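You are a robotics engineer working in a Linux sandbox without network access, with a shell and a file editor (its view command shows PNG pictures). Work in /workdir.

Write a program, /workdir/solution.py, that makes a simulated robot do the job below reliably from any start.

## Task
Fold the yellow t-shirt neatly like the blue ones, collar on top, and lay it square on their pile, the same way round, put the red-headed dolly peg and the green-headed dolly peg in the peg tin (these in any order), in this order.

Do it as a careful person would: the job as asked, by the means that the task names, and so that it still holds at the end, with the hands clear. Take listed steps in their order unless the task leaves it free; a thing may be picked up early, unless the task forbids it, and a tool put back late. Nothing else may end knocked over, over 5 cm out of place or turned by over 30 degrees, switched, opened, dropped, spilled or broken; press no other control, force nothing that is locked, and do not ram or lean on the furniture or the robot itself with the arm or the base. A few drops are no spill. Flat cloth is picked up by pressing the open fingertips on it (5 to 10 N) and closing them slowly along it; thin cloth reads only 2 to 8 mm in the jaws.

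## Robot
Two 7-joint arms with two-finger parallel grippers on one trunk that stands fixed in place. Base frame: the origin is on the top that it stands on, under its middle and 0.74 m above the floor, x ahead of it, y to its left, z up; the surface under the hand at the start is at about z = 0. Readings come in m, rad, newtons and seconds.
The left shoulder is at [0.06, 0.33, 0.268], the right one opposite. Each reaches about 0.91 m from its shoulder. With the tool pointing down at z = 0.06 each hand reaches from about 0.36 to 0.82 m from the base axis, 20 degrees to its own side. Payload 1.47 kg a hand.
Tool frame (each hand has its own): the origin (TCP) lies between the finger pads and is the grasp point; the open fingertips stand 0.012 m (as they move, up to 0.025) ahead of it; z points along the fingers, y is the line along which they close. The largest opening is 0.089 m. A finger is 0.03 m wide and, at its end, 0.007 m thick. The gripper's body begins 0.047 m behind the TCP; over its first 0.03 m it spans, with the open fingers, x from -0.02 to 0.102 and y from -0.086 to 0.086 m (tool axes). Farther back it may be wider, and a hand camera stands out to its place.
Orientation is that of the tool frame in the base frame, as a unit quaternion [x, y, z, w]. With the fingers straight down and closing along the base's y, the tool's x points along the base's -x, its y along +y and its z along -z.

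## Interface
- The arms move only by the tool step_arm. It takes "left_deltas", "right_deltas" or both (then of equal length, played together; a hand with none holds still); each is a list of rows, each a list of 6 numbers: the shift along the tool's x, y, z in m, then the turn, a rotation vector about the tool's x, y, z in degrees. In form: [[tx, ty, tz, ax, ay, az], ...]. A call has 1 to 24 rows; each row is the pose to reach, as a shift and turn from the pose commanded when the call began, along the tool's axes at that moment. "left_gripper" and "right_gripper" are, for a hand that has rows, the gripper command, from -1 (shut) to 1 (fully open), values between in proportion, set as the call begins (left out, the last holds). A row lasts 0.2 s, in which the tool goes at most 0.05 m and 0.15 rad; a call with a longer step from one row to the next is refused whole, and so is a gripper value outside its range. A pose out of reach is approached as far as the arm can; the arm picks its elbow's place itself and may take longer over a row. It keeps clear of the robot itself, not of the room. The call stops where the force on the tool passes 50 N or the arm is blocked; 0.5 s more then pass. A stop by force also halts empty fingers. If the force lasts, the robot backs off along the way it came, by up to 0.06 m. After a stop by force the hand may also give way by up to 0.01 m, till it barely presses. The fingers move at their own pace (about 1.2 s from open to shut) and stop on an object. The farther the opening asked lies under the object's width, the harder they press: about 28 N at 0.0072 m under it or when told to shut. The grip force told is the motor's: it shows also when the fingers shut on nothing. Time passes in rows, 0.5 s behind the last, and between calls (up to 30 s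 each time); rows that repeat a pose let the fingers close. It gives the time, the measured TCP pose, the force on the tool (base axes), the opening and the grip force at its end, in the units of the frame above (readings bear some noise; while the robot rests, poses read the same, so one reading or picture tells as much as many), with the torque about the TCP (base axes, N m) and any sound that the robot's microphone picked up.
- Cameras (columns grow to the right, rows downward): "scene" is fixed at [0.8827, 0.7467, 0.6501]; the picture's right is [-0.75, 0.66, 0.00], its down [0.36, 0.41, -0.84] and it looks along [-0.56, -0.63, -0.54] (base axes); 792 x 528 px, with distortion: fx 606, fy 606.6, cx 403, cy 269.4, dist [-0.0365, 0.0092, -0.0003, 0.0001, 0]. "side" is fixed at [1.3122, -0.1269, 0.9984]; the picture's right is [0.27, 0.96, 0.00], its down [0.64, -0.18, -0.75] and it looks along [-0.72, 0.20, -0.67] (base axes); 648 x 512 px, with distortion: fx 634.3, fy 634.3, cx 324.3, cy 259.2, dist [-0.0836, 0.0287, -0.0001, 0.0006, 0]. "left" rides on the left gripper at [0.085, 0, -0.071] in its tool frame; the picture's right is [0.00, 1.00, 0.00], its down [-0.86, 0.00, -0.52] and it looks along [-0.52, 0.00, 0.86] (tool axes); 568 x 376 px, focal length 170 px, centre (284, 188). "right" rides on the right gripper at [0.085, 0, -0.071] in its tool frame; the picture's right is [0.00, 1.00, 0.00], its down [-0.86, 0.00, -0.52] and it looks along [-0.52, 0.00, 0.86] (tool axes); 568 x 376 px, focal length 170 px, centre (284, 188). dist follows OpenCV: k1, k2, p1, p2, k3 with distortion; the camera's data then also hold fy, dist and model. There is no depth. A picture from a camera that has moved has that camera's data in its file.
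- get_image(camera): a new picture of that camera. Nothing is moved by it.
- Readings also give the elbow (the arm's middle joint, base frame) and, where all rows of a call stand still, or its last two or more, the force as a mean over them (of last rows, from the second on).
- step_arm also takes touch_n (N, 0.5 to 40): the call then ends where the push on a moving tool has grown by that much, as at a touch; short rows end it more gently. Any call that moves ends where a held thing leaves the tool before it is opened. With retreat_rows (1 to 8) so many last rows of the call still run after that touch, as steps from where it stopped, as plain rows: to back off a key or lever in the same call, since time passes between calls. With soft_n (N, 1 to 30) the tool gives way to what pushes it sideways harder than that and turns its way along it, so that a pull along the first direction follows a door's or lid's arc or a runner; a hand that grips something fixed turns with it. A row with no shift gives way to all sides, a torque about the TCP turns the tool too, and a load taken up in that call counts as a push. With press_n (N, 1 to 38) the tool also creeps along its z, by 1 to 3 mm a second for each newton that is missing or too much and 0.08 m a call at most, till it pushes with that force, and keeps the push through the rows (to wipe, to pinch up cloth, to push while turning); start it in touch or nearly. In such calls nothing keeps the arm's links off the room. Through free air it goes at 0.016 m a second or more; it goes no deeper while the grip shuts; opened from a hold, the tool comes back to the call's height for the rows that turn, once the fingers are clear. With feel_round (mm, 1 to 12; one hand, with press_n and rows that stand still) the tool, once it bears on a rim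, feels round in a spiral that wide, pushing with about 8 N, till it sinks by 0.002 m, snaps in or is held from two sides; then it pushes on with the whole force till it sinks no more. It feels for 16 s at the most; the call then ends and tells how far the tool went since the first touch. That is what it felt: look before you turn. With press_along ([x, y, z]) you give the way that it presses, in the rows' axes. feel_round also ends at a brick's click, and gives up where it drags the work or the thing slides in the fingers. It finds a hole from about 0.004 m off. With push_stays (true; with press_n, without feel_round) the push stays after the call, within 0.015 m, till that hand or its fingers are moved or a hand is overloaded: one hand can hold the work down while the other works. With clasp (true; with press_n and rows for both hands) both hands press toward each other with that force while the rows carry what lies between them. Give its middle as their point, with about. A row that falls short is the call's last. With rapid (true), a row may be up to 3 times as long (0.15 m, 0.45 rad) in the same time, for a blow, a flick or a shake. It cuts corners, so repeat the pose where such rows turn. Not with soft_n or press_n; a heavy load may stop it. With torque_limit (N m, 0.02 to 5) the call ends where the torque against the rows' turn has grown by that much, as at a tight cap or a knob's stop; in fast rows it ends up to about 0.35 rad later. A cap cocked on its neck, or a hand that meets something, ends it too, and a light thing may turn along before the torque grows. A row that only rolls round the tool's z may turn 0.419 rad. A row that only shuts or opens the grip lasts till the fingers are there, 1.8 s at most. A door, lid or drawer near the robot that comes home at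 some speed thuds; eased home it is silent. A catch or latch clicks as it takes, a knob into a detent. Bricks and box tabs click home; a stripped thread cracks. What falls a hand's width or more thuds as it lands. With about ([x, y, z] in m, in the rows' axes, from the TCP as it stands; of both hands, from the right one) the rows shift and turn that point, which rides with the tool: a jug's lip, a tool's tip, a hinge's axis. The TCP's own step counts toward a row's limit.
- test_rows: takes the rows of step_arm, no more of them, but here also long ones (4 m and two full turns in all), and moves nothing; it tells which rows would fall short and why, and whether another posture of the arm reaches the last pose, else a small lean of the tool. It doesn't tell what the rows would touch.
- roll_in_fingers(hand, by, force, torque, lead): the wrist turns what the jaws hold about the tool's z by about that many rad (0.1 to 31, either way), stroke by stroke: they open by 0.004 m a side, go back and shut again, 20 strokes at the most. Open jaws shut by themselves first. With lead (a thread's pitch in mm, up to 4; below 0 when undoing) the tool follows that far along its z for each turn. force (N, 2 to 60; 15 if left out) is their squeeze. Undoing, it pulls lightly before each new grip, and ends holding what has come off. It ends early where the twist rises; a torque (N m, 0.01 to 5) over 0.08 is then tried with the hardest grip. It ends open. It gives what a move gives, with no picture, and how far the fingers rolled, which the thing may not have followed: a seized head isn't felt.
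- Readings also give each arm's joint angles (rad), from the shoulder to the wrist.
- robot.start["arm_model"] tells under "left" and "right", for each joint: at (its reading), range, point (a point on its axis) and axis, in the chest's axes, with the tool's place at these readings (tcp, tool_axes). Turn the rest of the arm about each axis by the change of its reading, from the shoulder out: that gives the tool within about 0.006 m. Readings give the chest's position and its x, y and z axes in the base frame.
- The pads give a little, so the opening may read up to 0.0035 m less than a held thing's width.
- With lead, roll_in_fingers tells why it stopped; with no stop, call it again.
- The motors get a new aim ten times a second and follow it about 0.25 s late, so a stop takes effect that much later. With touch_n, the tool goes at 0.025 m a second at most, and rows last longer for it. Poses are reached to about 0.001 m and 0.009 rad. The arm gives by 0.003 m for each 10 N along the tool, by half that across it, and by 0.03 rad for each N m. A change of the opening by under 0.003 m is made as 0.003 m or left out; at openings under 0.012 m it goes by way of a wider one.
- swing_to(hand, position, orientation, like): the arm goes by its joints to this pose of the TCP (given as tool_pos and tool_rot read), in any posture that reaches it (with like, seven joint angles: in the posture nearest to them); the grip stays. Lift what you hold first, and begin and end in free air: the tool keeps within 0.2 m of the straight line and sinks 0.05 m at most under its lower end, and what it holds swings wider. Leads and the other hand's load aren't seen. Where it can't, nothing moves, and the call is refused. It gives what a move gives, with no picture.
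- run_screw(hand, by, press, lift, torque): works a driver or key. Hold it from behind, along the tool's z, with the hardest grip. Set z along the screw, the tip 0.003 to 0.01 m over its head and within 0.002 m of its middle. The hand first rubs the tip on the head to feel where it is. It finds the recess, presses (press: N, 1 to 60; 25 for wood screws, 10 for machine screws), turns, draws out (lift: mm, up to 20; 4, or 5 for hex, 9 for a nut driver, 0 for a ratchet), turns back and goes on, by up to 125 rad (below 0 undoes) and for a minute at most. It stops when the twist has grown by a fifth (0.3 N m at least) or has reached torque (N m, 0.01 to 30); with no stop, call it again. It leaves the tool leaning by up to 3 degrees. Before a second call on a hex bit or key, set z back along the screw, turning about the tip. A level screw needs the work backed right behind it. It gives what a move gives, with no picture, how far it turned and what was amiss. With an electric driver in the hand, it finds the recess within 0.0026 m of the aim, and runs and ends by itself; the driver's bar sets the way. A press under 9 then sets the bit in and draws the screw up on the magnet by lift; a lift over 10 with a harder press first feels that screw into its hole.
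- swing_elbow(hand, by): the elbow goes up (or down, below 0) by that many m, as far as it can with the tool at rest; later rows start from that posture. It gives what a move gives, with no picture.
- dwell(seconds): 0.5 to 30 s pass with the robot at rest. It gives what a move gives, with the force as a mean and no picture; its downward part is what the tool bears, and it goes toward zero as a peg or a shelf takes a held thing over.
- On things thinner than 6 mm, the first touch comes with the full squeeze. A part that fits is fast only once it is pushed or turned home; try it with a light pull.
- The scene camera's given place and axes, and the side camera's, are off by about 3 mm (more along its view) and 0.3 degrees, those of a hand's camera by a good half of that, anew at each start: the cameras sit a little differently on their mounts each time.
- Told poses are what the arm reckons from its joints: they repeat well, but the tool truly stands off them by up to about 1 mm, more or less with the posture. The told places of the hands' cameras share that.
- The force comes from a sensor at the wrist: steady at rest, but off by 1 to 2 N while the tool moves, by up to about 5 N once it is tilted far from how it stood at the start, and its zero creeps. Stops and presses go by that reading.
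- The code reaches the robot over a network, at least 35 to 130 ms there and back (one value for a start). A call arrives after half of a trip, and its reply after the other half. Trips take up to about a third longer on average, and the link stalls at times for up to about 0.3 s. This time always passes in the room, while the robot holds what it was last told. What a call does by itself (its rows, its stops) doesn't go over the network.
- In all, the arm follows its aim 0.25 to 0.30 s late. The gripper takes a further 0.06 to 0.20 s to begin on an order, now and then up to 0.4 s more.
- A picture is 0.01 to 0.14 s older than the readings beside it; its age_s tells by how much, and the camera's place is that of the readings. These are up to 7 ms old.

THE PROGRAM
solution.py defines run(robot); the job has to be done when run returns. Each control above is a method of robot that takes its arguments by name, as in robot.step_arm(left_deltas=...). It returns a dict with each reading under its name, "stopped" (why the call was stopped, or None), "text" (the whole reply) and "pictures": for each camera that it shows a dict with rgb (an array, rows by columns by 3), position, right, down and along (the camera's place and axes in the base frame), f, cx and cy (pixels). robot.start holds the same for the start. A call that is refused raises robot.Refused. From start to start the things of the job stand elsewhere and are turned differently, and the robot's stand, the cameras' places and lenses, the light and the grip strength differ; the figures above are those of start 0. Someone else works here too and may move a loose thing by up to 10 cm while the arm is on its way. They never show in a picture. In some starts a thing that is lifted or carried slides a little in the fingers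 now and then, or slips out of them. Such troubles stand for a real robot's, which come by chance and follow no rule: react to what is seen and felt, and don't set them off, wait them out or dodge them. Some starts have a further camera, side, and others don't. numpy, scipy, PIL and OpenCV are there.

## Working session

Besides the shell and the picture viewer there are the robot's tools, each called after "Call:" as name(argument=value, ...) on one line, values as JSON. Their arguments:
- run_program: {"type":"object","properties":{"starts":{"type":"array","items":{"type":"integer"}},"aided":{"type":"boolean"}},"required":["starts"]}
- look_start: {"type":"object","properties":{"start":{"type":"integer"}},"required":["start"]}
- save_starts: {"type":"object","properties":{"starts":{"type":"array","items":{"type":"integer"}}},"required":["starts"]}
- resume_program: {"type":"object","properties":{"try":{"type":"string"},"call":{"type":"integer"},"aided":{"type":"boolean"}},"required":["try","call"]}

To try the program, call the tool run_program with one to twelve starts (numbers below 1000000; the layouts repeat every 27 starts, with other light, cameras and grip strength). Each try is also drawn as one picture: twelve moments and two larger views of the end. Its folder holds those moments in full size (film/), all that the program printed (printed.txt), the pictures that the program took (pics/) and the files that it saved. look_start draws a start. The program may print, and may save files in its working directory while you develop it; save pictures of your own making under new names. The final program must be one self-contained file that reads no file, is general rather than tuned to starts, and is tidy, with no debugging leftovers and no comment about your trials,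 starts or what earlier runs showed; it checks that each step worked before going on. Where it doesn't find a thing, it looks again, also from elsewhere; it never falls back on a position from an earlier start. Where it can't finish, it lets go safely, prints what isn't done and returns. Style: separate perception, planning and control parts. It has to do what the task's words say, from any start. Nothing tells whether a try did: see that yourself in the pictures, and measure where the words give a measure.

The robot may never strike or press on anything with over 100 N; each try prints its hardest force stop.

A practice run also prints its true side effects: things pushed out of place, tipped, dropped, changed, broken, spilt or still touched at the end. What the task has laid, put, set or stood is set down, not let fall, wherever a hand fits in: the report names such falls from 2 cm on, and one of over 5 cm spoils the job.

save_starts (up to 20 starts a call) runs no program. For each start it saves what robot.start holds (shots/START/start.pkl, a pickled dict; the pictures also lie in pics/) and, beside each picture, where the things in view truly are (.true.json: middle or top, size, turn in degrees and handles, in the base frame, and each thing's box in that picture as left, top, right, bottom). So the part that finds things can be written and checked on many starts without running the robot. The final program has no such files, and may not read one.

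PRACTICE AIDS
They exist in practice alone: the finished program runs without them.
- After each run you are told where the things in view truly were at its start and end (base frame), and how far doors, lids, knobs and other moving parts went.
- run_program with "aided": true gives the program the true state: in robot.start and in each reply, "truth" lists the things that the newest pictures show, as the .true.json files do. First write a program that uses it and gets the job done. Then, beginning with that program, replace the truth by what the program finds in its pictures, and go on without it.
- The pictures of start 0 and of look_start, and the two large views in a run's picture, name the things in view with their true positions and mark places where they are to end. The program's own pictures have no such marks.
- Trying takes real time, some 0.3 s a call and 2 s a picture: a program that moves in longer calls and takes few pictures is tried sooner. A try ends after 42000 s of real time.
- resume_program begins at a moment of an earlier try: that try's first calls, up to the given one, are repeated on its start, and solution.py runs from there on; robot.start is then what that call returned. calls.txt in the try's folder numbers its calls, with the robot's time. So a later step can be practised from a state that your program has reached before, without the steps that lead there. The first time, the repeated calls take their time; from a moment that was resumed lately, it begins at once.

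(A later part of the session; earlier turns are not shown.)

Call:
run_program(starts=[182,183,184,185,187,188,218,221,227,234,240,219])

```text
start 182: the program ran to its end; ended at 251 s after 141 calls; force stops 0; side effects: dolly peg1 was dropped, not set down; picture: runs/050_start182/film.png
truly, at the start (base frame, m): yellow t-shirt middle [0.275, -0.12, 0.032], its own corners (two of the hem, then the upper outer ends) [[0.25, -0.045, 0.001], [0.276, -0.113, 0.001], [0.191, -0.194, 0.001], [0.335, -0.047, 0.001]], the middle of its top edge [0.274, -0.207, 0.005], 21% lying open; red-headed dolly peg middle [0.497, 0.217, 0.016], turned -152.0 degrees; peg tin top [0.394, 0.247, 0.012], turned 90.0 degrees; green-headed dolly peg middle [0.612, 0.262, 0.014], turned -149.0 degrees; peg tin middle [0.394, 0.247, 0.031], turned 90.0 degrees; peg board middle [0.472, 0.247, 0.004], turned 90.0 degrees; folded blue t-shirt middle [0.494, 0.457, 0.039], turned 96.0 degrees; folded blue t-shirt middle [0.492, 0.462, 0.018], turned 93.0 degrees; linen board middle [0.495, 0.462, 0.004], turned 95.0 degrees
truly, at the end (base frame, m): yellow t-shirt middle [0.501, 0.46, 0.064], its own corners (two of the hem, then the upper outer ends) [[0.431, 0.419, 0.061], [0.429, 0.482, 0.057], [0.469, 0.505, 0.058], [0.51, 0.387, 0.065]], the middle of its top edge [0.389, 0.453, 0.051], 28% lying open; red-headed dolly peg middle [0.414, 0.243, 0.02], turned -92.0 degrees; peg tin top [0.399, 0.248, 0.012], turned 89.0 degrees; green-headed dolly peg middle [0.43, 0.327, 0.008], turned 179.0 degrees; peg tin middle [0.399, 0.248, 0.031], turned 89.0 degrees; peg board middle [0.472, 0.247, 0.004], turned 90.0 degrees; folded blue t-shirt middle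 [0.494, 0.457, 0.039], turned 96.0 degrees; folded blue t-shirt middle [0.492, 0.462, 0.018], turned 93.0 degrees; linen board middle [0.495, 0.462, 0.004], turned 95.0 degrees; ironing basket middle [0.488, -0.438, 0.04], turned -173.0 degrees
A try with the green peg failed: stopped in row 14 (left hand): the held thing left the tool; the commanded pose is now the measured one
A try with the green peg failed: the fingers met something on the way down
A try with the green peg failed: the fingers met something on the way down
A try with the green peg failed: the fingers met something on the way down
A try with the green peg failed: the fingers met something on the way down
A try with the green peg failed: the fingers met something on the way down
Not done: the pegs are not both in the tin (not in the tin: the green peg).

start 183: the program ran to its end; ended at 212 s after 102 calls; force stops 0; side effects: none; picture: runs/050_start183/film.png
truly, at the start (base frame, m): yellow t-shirt middle [0.426, -0.224, 0.032], its own corners (two of the hem, then the upper outer ends) [[0.443, -0.146, 0.001], [0.431, -0.219, 0.001], [0.317, -0.245, 0.001], [0.516, -0.192, 0.001]], the middle of its top edge [0.382, -0.299, 0.005], 21% lying open; red-headed dolly peg middle [0.568, 0.14, 0.016], turned 48.0 degrees; peg tin top [0.445, 0.168, 0.012], turned 93.0 degrees; green-headed dolly peg middle [0.641, 0.162, 0.016], turned 80.0 degrees; folded blue t-shirt middle [0.519, 0.41, 0.039], turned 91.0 degrees; peg tin middle [0.445, 0.168, 0.031], turned 93.0 degrees; folded blue t-shirt middle [0.52, 0.419, 0.018], turned 89.0 degrees; linen board middle [0.52, 0.415, 0.004], turned 90.0 degrees; peg board middle [0.523, 0.172, 0.004], turned 93.0 degrees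; ironing basket middle [0.524, -0.512, 0.04], turned -178.0 degrees
truly, at the end (base frame, m): yellow t-shirt middle [0.53, 0.412, 0.064], its own corners (two of the hem, then the upper outer ends) [[0.467, 0.385, 0.059], [0.468, 0.428, 0.058], [0.498, 0.424, 0.064], [0.506, 0.37, 0.064]], the middle of its top edge [0.416, 0.408, 0.051], 28% lying open; red-headed dolly peg middle [0.464, 0.168, 0.02], turned 94.0 degrees; peg tin top [0.447, 0.168, 0.012], turned 93.0 degrees; green-headed dolly peg middle [0.437, 0.167, 0.02], turned 94.0 degrees; peg tin middle [0.447, 0.168, 0.031], turned 93.0 degrees; peg board middle [0.523, 0.172, 0.004], turned 93.0 degrees; folded blue t-shirt middle [0.519, 0.41, 0.039], turned 91.0 degrees; folded blue t-shirt middle [0.519, 0.419, 0.018], turned 89.0 degrees; linen board middle [0.52, 0.415, 0.004], turned 90.0 degrees; ironing basket middle [0.524, -0.512, 0.04], turned -178.0 degrees
Done: the yellow shirt lies folded on the pile, and both pegs are in the tin.

start 184: the program ran to its end; ended at 212 s after 104 calls; force stops 0; side effects: none; picture: runs/050_start184/film.png
truly, at the start (base frame, m): yellow t-shirt middle [0.307, -0.18, 0.032], its own corners (two of the hem, then the upper outer ends) [[0.313, -0.101, 0.001], [0.311, -0.174, 0.001], [0.202, -0.216, 0.001], [0.391, -0.136, 0.001]], the middle of its top edge [0.273, -0.261, 0.005], 21% lying open; red-headed dolly peg middle [0.484, 0.205, 0.016], turned 67.0 degrees; peg tin top [0.405, 0.246, 0.012], turned 85.0 degrees; green-headed dolly peg middle [0.585, 0.257, 0.016], turned 89.0 degrees; peg tin middle [0.405, 0.246, 0.031], turned 85.0 degrees; peg board middle [0.483, 0.238, 0.004], turned 85.0 degrees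; folded blue t-shirt middle [0.492, 0.46, 0.039], turned 88.0 degrees
truly, at the end (base frame, m): yellow t-shirt middle [0.509, 0.466, 0.063], its own corners (two of the hem, then the upper outer ends) [[0.437, 0.444, 0.06], [0.439, 0.504, 0.058], [0.499, 0.5, 0.065], [0.493, 0.465, 0.059]], the middle of its top edge [0.389, 0.47, 0.051], 30% lying open; red-headed dolly peg middle [0.425, 0.245, 0.02], turned 84.0 degrees; peg tin top [0.408, 0.246, 0.012], turned 84.0 degrees; green-headed dolly peg middle [0.397, 0.249, 0.02], turned 84.0 degrees; peg tin middle [0.408, 0.246, 0.031], turned 84.0 degrees; peg board middle [0.483, 0.238, 0.004], turned 85.0 degrees; folded blue t-shirt middle [0.492, 0.46, 0.039], turned 88.0 degrees; folded blue t-shirt middle [0.494, 0.47, 0.018], turned 86.0 degrees; linen board middle [0.493, 0.465, 0.004], turned 87.0 degrees; ironing basket middle [0.476, -0.437, 0.04], turned 179.0 degrees
Done: the yellow shirt lies folded on the pile, and both pegs are in the tin.

start 185: the program ran to its end; ended at 216 s after 114 calls; force stops 0; side effects: none; picture: runs/050_start185/film.png
truly, at the start (base frame, m): yellow t-shirt middle [0.337, -0.196, 0.032], its own corners (two of the hem, then the upper outer ends) [[0.367, -0.123, 0.001], [0.343, -0.192, 0.001], [0.226, -0.2, 0.001], [0.43, -0.179, 0.001]], the middle of its top edge [0.281, -0.263, 0.005], 20% lying open; red-headed dolly peg middle [0.589, 0.267, 0.016], turned 21.0 degrees; peg tin top [0.442, 0.205, 0.012], turned 90.0 degrees; green-headed dolly peg middle [0.608, 0.18, 0.016], turned -87.0 degrees; peg tin middle [0.442, 0.205, 0.031], turned 90.0 degrees; peg board middle [0.52, 0.205, 0.004], turned 90.0 degrees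; folded blue t-shirt middle [0.519, 0.41, 0.039], turned 91.0 degrees; folded blue t-shirt middle [0.52, 0.418, 0.018], turned 89.0 degrees; linen board middle [0.52, 0.415, 0.004], turned 90.0 degrees
truly, at the end (base frame, m): yellow t-shirt middle [0.534, 0.412, 0.063], its own corners (two of the hem, then the upper outer ends) [[0.462, 0.378, 0.059], [0.463, 0.447, 0.059], [0.505, 0.459, 0.06], [0.523, 0.359, 0.058]], the middle of its top edge [0.421, 0.417, 0.051], 30% lying open; red-headed dolly peg middle [0.455, 0.204, 0.02], turned -90.0 degrees; peg tin top [0.441, 0.205, 0.012], turned 90.0 degrees; green-headed dolly peg middle [0.427, 0.204, 0.02], turned -90.0 degrees; peg tin middle [0.441, 0.205, 0.031], turned 90.0 degrees; peg board middle [0.52, 0.205, 0.004], turned 90.0 degrees; folded blue t-shirt middle [0.519, 0.41, 0.039], turned 91.0 degrees; folded blue t-shirt middle [0.52, 0.418, 0.018], turned 89.0 degrees; linen board middle [0.52, 0.415, 0.004], turned 90.0 degrees; ironing basket middle [0.526, -0.473, 0.04], turned -169.0 degrees
Done: the yellow shirt lies folded on the pile, and both pegs are in the tin.

start 187: the program ran to its end; ended at 199 s after 102 calls; force stops 0; side effects: none; picture: runs/050_start187/film.png
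truly, at the start (base frame, m): yellow t-shirt middle [0.255, -0.184, 0.032], its own corners (two of the hem, then the upper outer ends) [[0.28, -0.109, 0.001], [0.26, -0.179, 0.001], [0.144, -0.193, 0.001], [0.347, -0.162, 0.001]], the middle of its top edge [0.202, -0.254, 0.005], 21% lying open; red-headed dolly peg middle [0.495, 0.224, 0.016], turned 100.0 degrees; peg tin top [0.397, 0.218, 0.012], turned 94.0 degrees; green-headed dolly peg middle [0.598, 0.272, 0.016], turned -143.0 degrees; peg tin middle [0.397, 0.218, 0.031], turned 94.0 degrees; peg board middle [0.475, 0.223, 0.004], turned 94.0 degrees; folded blue t-shirt middle [0.469, 0.46, 0.039], turned 91.0 degrees; folded blue t-shirt middle [0.469, 0.469, 0.018], turned 89.0 degrees; linen board middle [0.47, 0.465, 0.004], turned 90.0 degrees
truly, at the end (base frame, m): yellow t-shirt middle [0.475, 0.462, 0.064], its own corners (two of the hem, then the upper outer ends) [[0.407, 0.423, 0.06], [0.408, 0.509, 0.061], [0.46, 0.486, 0.057], [0.456, 0.406, 0.061]], the middle of its top edge [0.359, 0.459, 0.051], 28% lying open; red-headed dolly peg middle [0.407, 0.215, 0.02], turned 93.0 degrees; peg tin top [0.393, 0.218, 0.012], turned 93.0 degrees; green-headed dolly peg middle [0.377, 0.22, 0.02], turned -88.0 degrees; peg tin middle [0.393, 0.218, 0.031], turned 93.0 degrees; peg board middle [0.475, 0.223, 0.004], turned 94.0 degrees; folded blue t-shirt middle [0.469, 0.46, 0.039], turned 91.0 degrees; folded blue t-shirt middle [0.469, 0.469, 0.018], turned 89.0 degrees; ironing basket middle [0.474, -0.436, 0.04], turned -179.0 degrees; linen board middle [0.47, 0.465, 0.004], turned 90.0 degrees
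Done: the yellow shirt lies folded on the pile, and both pegs are in the tin.

start 188: the program ran to its end; ended at 207 s after 102 calls; force stops 0; side effects: none; picture: runs/050_start188/film.png
truly, at the start (base frame, m): yellow t-shirt middle [0.303, -0.112, 0.032], its own corners (two of the hem, then the upper outer ends) [[0.28, -0.035, 0.001], [0.304, -0.104, 0.001], [0.217, -0.183, 0.001], [0.365, -0.04, 0.001]], the middle of its top edge [0.3, -0.199, 0.005], 21% lying open; red-headed dolly peg middle [0.439, 0.236, 0.016], turned 47.0 degrees; peg tin top [0.342, 0.255, 0.012], turned 90.0 degrees; green-headed dolly peg middle [0.559, 0.242, 0.015], turned -139.0 degrees; peg tin middle [0.342, 0.255, 0.031], turned 90.0 degrees; peg board middle [0.42, 0.255, 0.004], turned 90.0 degrees; folded blue t-shirt middle [0.413, 0.46, 0.039], turned 89.0 degrees; folded blue t-shirt middle [0.414, 0.47, 0.018], turned 86.0 degrees; linen board middle [0.414, 0.465, 0.004], turned 87.0 degrees
truly, at the end (base frame, m): yellow t-shirt middle [0.428, 0.467, 0.064], its own corners (two of the hem, then the upper outer ends) [[0.37, 0.436, 0.058], [0.379, 0.494, 0.057], [0.399, 0.475, 0.055], [0.397, 0.425, 0.058]], the middle of its top edge [0.305, 0.471, 0.051], 28% lying open; red-headed dolly peg middle [0.362, 0.259, 0.02], turned 89.0 degrees; peg tin top [0.345, 0.256, 0.012], turned 89.0 degrees; green-headed dolly peg middle [0.335, 0.256, 0.02], turned -92.0 degrees; peg tin middle [0.345, 0.256, 0.031], turned 89.0 degrees; peg board middle [0.42, 0.255, 0.004], turned 90.0 degrees; folded blue t-shirt middle [0.413, 0.46, 0.039], turned 89.0 degrees; folded blue t-shirt middle [0.414, 0.47, 0.018], turned 86.0 degrees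; linen board middle [0.414, 0.465, 0.004], turned 87.0 degrees; ironing basket middle [0.432, -0.423, 0.04], turned 172.0 degrees
Done: the yellow shirt lies folded on the pile, and both pegs are in the tin.

start 218: the program ran to its end; ended at 212 s after 109 calls; force stops 0; side effects: none; picture: runs/050_start218/film.png
truly, at the start (base frame, m): yellow t-shirt middle [0.242, -0.102, 0.032], its own corners (two of the hem, then the upper outer ends) [[0.243, -0.023, 0.001], [0.246, -0.096, 0.001], [0.14, -0.145, 0.001], [0.323, -0.052, 0.001]], the middle of its top edge [0.214, -0.185, 0.005], 21% lying open; red-headed dolly peg middle [0.369, 0.268, 0.016], turned -71.0 degrees; peg tin top [0.292, 0.255, 0.012], turned 90.0 degrees; green-headed dolly peg middle [0.457, 0.231, 0.016], turned 38.0 degrees; folded blue t-shirt middle [0.393, 0.456, 0.039], turned 87.0 degrees; folded blue t-shirt middle [0.395, 0.467, 0.018], turned 85.0 degrees; linen board middle [0.394, 0.461, 0.004], turned 86.0 degrees; peg board middle [0.37, 0.255, 0.004], turned 90.0 degrees; peg tin middle [0.292, 0.255, 0.031], turned 90.0 degrees
truly, at the end (base frame, m): yellow t-shirt middle [0.41, 0.457, 0.065], its own corners (two of the hem, then the upper outer ends) [[0.332, 0.416, 0.06], [0.353, 0.492, 0.059], [0.395, 0.499, 0.064], [0.384, 0.403, 0.059]], the middle of its top edge [0.298, 0.46, 0.051], 29% lying open; red-headed dolly peg middle [0.314, 0.256, 0.02], turned -91.0 degrees; peg tin top [0.297, 0.255, 0.012], turned 90.0 degrees; green-headed dolly peg middle [0.287, 0.257, 0.02], turned 90.0 degrees; peg tin middle [0.297, 0.255, 0.031], turned 90.0 degrees; peg board middle [0.37, 0.255, 0.004], turned 90.0 degrees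; folded blue t-shirt middle [0.393, 0.456, 0.039], turned 87.0 degrees; ironing basket middle [0.384, -0.399, 0.04], turned 165.0 degrees; folded blue t-shirt middle [0.395, 0.467, 0.018], turned 85.0 degrees; linen board middle [0.394, 0.461, 0.004], turned 86.0 degrees
Done: the yellow shirt lies folded on the pile, and both pegs are in the tin.

start 221: the program ran to its end; ended at 221 s after 113 calls; force stops 0; side effects: none; picture: runs/050_start221/film.png
truly, at the start (base frame, m): yellow t-shirt middle [0.242, -0.19, 0.032], its own corners (two of the hem, then the upper outer ends) [[0.264, -0.113, 0.001], [0.247, -0.184, 0.001], [0.132, -0.203, 0.001], [0.333, -0.164, 0.001]], the middle of its top edge [0.192, -0.261, 0.005], 21% lying open; red-headed dolly peg middle [0.438, 0.195, 0.016], turned -62.0 degrees; peg tin top [0.292, 0.255, 0.012], turned 90.0 degrees; green-headed dolly peg middle [0.409, 0.266, 0.016], turned -175.0 degrees; peg tin middle [0.292, 0.255, 0.031], turned 90.0 degrees; peg board middle [0.37, 0.255, 0.004], turned 90.0 degrees; folded blue t-shirt middle [0.398, 0.452, 0.039], turned 93.0 degrees; folded blue t-shirt middle [0.398, 0.459, 0.018], turned 90.0 degrees; linen board middle [0.399, 0.457, 0.004], turned 92.0 degrees; ironing basket middle [0.343, -0.408, 0.04], turned 174.0 degrees
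truly, at the end (base frame, m): yellow t-shirt middle [0.411, 0.462, 0.062], its own corners (two of the hem, then the upper outer ends) [[0.349, 0.423, 0.058], [0.352, 0.499, 0.059], [0.371, 0.509, 0.059], [0.382, 0.418, 0.059]], the middle of its top edge [0.299, 0.459, 0.051], 29% lying open; red-headed dolly peg middle [0.312, 0.257, 0.02], turned -90.0 degrees; peg tin top [0.295, 0.255, 0.012], turned 90.0 degrees; green-headed dolly peg middle [0.283, 0.259, 0.02], turned 90.0 degrees; peg tin middle [0.295, 0.255, 0.031], turned 90.0 degrees; peg board middle [0.37, 0.255, 0.004], turned 90.0 degrees; folded blue t-shirt middle [0.398, 0.452, 0.039], turned 93.0 degrees; ironing basket middle [0.343, -0.408, 0.04], turned 174.0 degrees; folded blue t-shirt middle [0.398, 0.459, 0.018], turned 90.0 degrees; linen board middle [0.399, 0.457, 0.004], turned 92.0 degrees
A try with the green peg failed: it is not in the jaws
Done: the yellow shirt lies folded on the pile, and both pegs are in the tin.

start 227: the program ran to its end; ended at 235 s after 120 calls; force stops 0; side effects: none; picture: runs/050_start227/film.png
truly, at the start (base frame, m): yellow t-shirt middle [0.202, -0.002, 0.032], its own corners (two of the hem, then the upper outer ends) [[0.187, 0.077, 0.001], [0.204, 0.006, 0.001], [0.109, -0.063, 0.001], [0.271, 0.063, 0.001]], the middle of its top edge [0.19, -0.088, 0.005], 20% lying open; red-headed dolly peg middle [0.393, 0.326, 0.016], turned 120.0 degrees; peg tin top [0.299, 0.337, 0.012], turned 94.0 degrees; green-headed dolly peg middle [0.503, 0.308, 0.016], turned 135.0 degrees; folded blue t-shirt middle [0.366, 0.56, 0.039], turned 88.0 degrees; folded blue t-shirt middle [0.368, 0.571, 0.018], turned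 85.0 degrees; linen board middle [0.368, 0.565, 0.004], turned 86.0 degrees; peg tin middle [0.299, 0.337, 0.031], turned 94.0 degrees; peg board middle [0.377, 0.342, 0.004], turned 94.0 degrees
truly, at the end (base frame, m): yellow t-shirt middle [0.382, 0.569, 0.064], its own corners (two of the hem, then the upper outer ends) [[0.324, 0.543, 0.063], [0.334, 0.623, 0.061], [0.351, 0.616, 0.061], [0.372, 0.505, 0.072]], the middle of its top edge [0.262, 0.569, 0.052], 30% lying open; red-headed dolly peg middle [0.315, 0.338, 0.02], turned 93.0 degrees; peg tin top [0.3, 0.337, 0.012], turned 94.0 degrees; green-headed dolly peg middle [0.288, 0.337, 0.02], turned 94.0 degrees; peg tin middle [0.3, 0.337, 0.031], turned 94.0 degrees; peg board middle [0.377, 0.342, 0.004], turned 94.0 degrees; ironing basket middle [0.322, -0.345, 0.04], turned 173.0 degrees; folded blue t-shirt middle [0.366, 0.56, 0.039], turned 88.0 degrees; folded blue t-shirt middle [0.368, 0.571, 0.018], turned 85.0 degrees; linen board middle [0.368, 0.565, 0.004], turned 86.0 degrees
A try with the green peg failed: it is not in the jaws
Done: the yellow shirt lies folded on the pile, and both pegs are in the tin.

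start 234: the program ran to its end; ended at 237 s after 127 calls; force stops 0; side effects: none; picture: runs/050_start234/film.png
truly, at the start (base frame, m): yellow t-shirt middle [0.27, -0.176, 0.032], its own corners (two of the hem, then the upper outer ends) [[0.263, -0.097, 0.001], [0.274, -0.17, 0.001], [0.173, -0.23, 0.001], [0.345, -0.118, 0.001]], the middle of its top edge [0.251, -0.261, 0.005], 21% lying open; red-headed dolly peg middle [0.372, 0.274, 0.016], turned -92.0 degrees; peg tin top [0.295, 0.23, 0.012], turned 93.0 degrees; green-headed dolly peg middle [0.496, 0.18, 0.016], turned -137.0 degrees; peg board middle [0.373, 0.234, 0.004], turned 93.0 degrees; peg tin middle [0.295, 0.23, 0.031], turned 93.0 degrees; folded blue t-shirt middle [0.369, 0.46, 0.039], turned 91.0 degrees; folded blue t-shirt middle [0.369, 0.469, 0.018], turned 89.0 degrees; linen board middle [0.37, 0.465, 0.004], turned 90.0 degrees
truly, at the end (base frame, m): yellow t-shirt middle [0.38, 0.471, 0.064], its own corners (two of the hem, then the upper outer ends) [[0.311, 0.422, 0.058], [0.308, 0.485, 0.057], [0.368, 0.531, 0.07], [0.368, 0.443, 0.063]], the middle of its top edge [0.268, 0.476, 0.051], 27% lying open; red-headed dolly peg middle [0.314, 0.231, 0.02], turned -85.0 degrees; peg tin top [0.299, 0.23, 0.012], turned 93.0 degrees; green-headed dolly peg middle [0.287, 0.231, 0.02], turned -86.0 degrees; peg tin middle [0.299, 0.23, 0.031], turned 93.0 degrees; peg board middle [0.373, 0.234, 0.004], turned 93.0 degrees; folded blue t-shirt middle [0.369, 0.46, 0.039], turned 91.0 degrees; ironing basket middle [0.333, -0.418, 0.04], turned 172.0 degrees; folded blue t-shirt middle [0.369, 0.469, 0.018], turned 89.0 degrees; linen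 board middle [0.37, 0.465, 0.004], turned 90.0 degrees
Done: the yellow shirt lies folded on the pile, and both pegs are in the tin.

start 240: the program ran to its end; ended at 216 s after 110 calls; force stops 0; side effects: none; picture: runs/050_start240/film.png
truly, at the start (base frame, m): yellow t-shirt middle [0.18, -0.033, 0.032], its own corners (two of the hem, then the upper outer ends) [[0.184, 0.047, 0.001], [0.184, -0.027, 0.001], [0.075, -0.071, 0.001], [0.263, 0.013, 0.001]], the middle of its top edge [0.148, -0.114, 0.005], 21% lying open; red-headed dolly peg middle [0.36, 0.306, 0.016], turned 163.0 degrees; peg tin top [0.242, 0.265, 0.012], turned 90.0 degrees; green-headed dolly peg middle [0.457, 0.23, 0.015], turned -161.0 degrees; folded blue t-shirt middle [0.329, 0.502, 0.039], turned 92.0 degrees; folded blue t-shirt middle [0.33, 0.51, 0.018], turned 90.0 degrees; linen board middle [0.33, 0.507, 0.004], turned 91.0 degrees; peg board middle [0.32, 0.265, 0.004], turned 90.0 degrees; peg tin middle [0.242, 0.265, 0.031], turned 90.0 degrees
truly, at the end (base frame, m): yellow t-shirt middle [0.337, 0.506, 0.063], its own corners (two of the hem, then the upper outer ends) [[0.275, 0.473, 0.06], [0.274, 0.563, 0.059], [0.294, 0.558, 0.059], [0.338, 0.442, 0.065]], the middle of its top edge [0.22, 0.496, 0.051], 30% lying open; red-headed dolly peg middle [0.261, 0.265, 0.02], turned 91.0 degrees; peg tin top [0.246, 0.265, 0.012], turned 90.0 degrees; green-headed dolly peg middle [0.234, 0.261, 0.02], turned 88.0 degrees; peg tin middle [0.246, 0.265, 0.031], turned 90.0 degrees; peg board middle [0.32, 0.265, 0.004], turned 90.0 degrees; ironing basket middle [0.313, -0.388, 0.04], turned 172.0 degrees; folded blue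 t-shirt middle [0.329, 0.502, 0.039], turned 92.0 degrees; folded blue t-shirt middle [0.33, 0.51, 0.018], turned 90.0 degrees; linen board middle [0.33, 0.507, 0.004], turned 91.0 degrees
Done: the yellow shirt lies folded on the pile, and both pegs are in the tin.

start 219: the program ran to its end; ended at 250 s after 123 calls; force stops 0; side effects: none; picture: runs/050_start219/film.png
truly, at the start (base frame, m): yellow t-shirt middle [0.316, -0.238, 0.032], its own corners (two of the hem, then the upper outer ends) [[0.298, -0.16, 0.001], [0.318, -0.23, 0.001], [0.226, -0.303, 0.001], [0.383, -0.171, 0.001]], the middle of its top edge [0.307, -0.325, 0.005], 21% lying open; red-headed dolly peg middle [0.571, 0.291, 0.008], turned 6.0 degrees; peg tin top [0.442, 0.205, 0.012], turned 90.0 degrees; green-headed dolly peg middle [0.651, 0.165, 0.016], turned 178.0 degrees; peg tin middle [0.442, 0.205, 0.031], turned 90.0 degrees; peg board middle [0.52, 0.205, 0.004], turned 90.0 degrees; folded blue t-shirt middle [0.519, 0.41, 0.039], turned 91.0 degrees; folded blue t-shirt middle [0.52, 0.419, 0.018], turned 89.0 degrees; linen board middle [0.52, 0.415, 0.004], turned 90.0 degrees
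truly, at the end (base frame, m): yellow t-shirt middle [0.528, 0.412, 0.064], its own corners (two of the hem, then the upper outer ends) [[0.463, 0.406, 0.064], [0.464, 0.449, 0.059], [0.516, 0.415, 0.055], [0.507, 0.361, 0.059]], the middle of its top edge [0.413, 0.41, 0.051], 27% lying open; red-headed dolly peg middle [0.454, 0.206, 0.02], turned -90.0 degrees; peg tin top [0.44, 0.205, 0.012], turned 90.0 degrees; green-headed dolly peg middle [0.426, 0.204, 0.02], turned 90.0 degrees; peg tin middle [0.44, 0.205, 0.031], turned 90.0 degrees; peg board middle [0.52, 0.205, 0.004], turned 90.0 degrees; folded blue t-shirt middle [0.519, 0.41, 0.039], turned 91.0 degrees; folded blue t-shirt middle [0.519, 0.419, 0.018], turned 89.0 degrees; linen board middle [0.52, 0.415, 0.004], turned 90.0 degrees; ironing basket middle [0.561, -0.489, 0.04], turned -177.0 degrees
Done: the yellow shirt lies folded on the pile, and both pegs are in the tin.
```

```bash
cd /workdir && cmp solution.py sol_049.py && echo same && ls runs/050_start182 runs/050_start182/pics | tail -60 && tail -60 runs/050_start182/calls.txt | cut -c1-260
```

```text
same
038_right.json
038_right.png
047_right.json
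047_right.png
056_right.json
056_right.png
066_right.json
066_right.png
076_right.json
076_right.png
078_left.json
078_left.png
093_left.json
093_left.png
095_left.json
095_left.png
096_left.json
096_left.png
099_left.json
099_left.png
108_left.json
108_left.png
113_left.json
113_left.png
114_left.json
114_left.png
116_left.json
116_left.png
127_left.json
127_left.png
128_left.json
128_left.png
130_left.json
130_left.png
136_left.json
136_left.png
137_left.json
137_left.png
139_left.json
139_left.png
145_left.json
145_left.png
146_left.json
146_left.png
148_left.json
148_left.png
153_left.json
153_left.png
154_left.json
154_left.png
157_left.json
157_left.png
162_left.json
162_left.png
163_left.json
163_left.png
165_left.json
165_left.png
171_left.json
171_left.png
82 162.1 s step_arm
83 164.7 s step_arm
84 164.7 s get_image
85 170.2 s step_arm
86 172.3 s step_arm
87 173.9 s step_arm
88 174.0 s get_image
89 174.9 s get_image
90 178.0 s step_arm
91 178.1 s get_image
92 183.6 s step_arm
93 184.6 s step_arm
94 188.6 s step_arm
95 190.0 s step_arm
96 192.1 s step_arm
97 195.2 s step_arm
98 197.9 s step_arm
99 200.1 s step_arm
100 200.2 s get_image
101 201.1 s get_image
102 202.8 s step_arm
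103 202.9 s get_image
104 203.9 s step_arm
105 205.6 s step_arm
106 208.5 s step_arm
107 210.1 s step_arm
108 210.1 s get_image
109 211.1 s get_image
110 213.6 s step_arm
111 213.6 s get_image
112 214.5 s step_arm
113 216.2 s step_arm
114 218.4 s step_arm
115 220.0 s step_arm
116 220.1 s get_image
117 221.0 s get_image
118 222.7 s step_arm
119 222.8 s get_image
120 223.6 s step_arm
121 225.3 s step_arm
122 227.3 s step_arm
123 228.9 s step_arm
124 229.0 s get_image
125 229.9 s get_image
126 231.1 s step_arm
127 231.2 s get_image
128 232.0 s step_arm
129 233.7 s step_arm
130 236.2 s step_arm
131 237.8 s step_arm
132 237.8 s get_image
133 238.8 s get_image
134 240.5 s step_arm
135 240.6 s get_image
136 241.4 s step_arm
137 243.1 s step_arm
138 245.3 s step_arm
139 246.9 s step_arm
140 247.0 s get_image
141 250.9 s step_arm
```

```bash
cd /workdir && ls src dev tmp | head -100 && wc -l src/*
```

```text
dev:
a_carry.py
a_carry0.py
a_corner.py
a_crowd.py
a_far.py
a_full.py
a_half.py
a_pegs.py
a_side.py
a_smooth.py
a_stop.py
a_tail.py
base.py
base0.py
bite.py
build.py
cam.py
carryseq.py
data.py
e1.py
e2.py
e3.py
e4.py
e5.py
e6.py
ed.py
ends.py
final.py
finals.py
foldscene.py
hemgrip.py
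landed.py
layers.py
layouts.py
lib.py
logs.py
mock.py
mock2.py
mock3.py
mont.py
onpile.py
p2.py
p3.py
perc.py
scenes.py
seq.py
sheet.py
sidefolds.py
sidegrips.py
slides.py
stages.py
story.py
strips.py
thick.py
tinset.py
tops.py
tp.py
truth.py
variants.py
wrap.py
zoom.py

src:
1_geometry.py
2_perception.py
3_planning.py
4_control.py
5_job.py

tmp:
a.png
b.png
dry
e.py
e1.py
e35.py
e35b.py
e36.py
e39.py
e40.py
held.py
log.txt
perc_old.py
t.py
t1.py
t10.py
t11.py
t12.py
t13.py
t14.py
t15.py
t2.py
t3.py
t4.py
t5.py
t6.py
t7.py
t8.py
t9.py
  102 src/1_geometry.py
  337 src/2_perception.py
  411 src/3_planning.py
  179 src/4_control.py
  438 src/5_job.py
 1467 total
```

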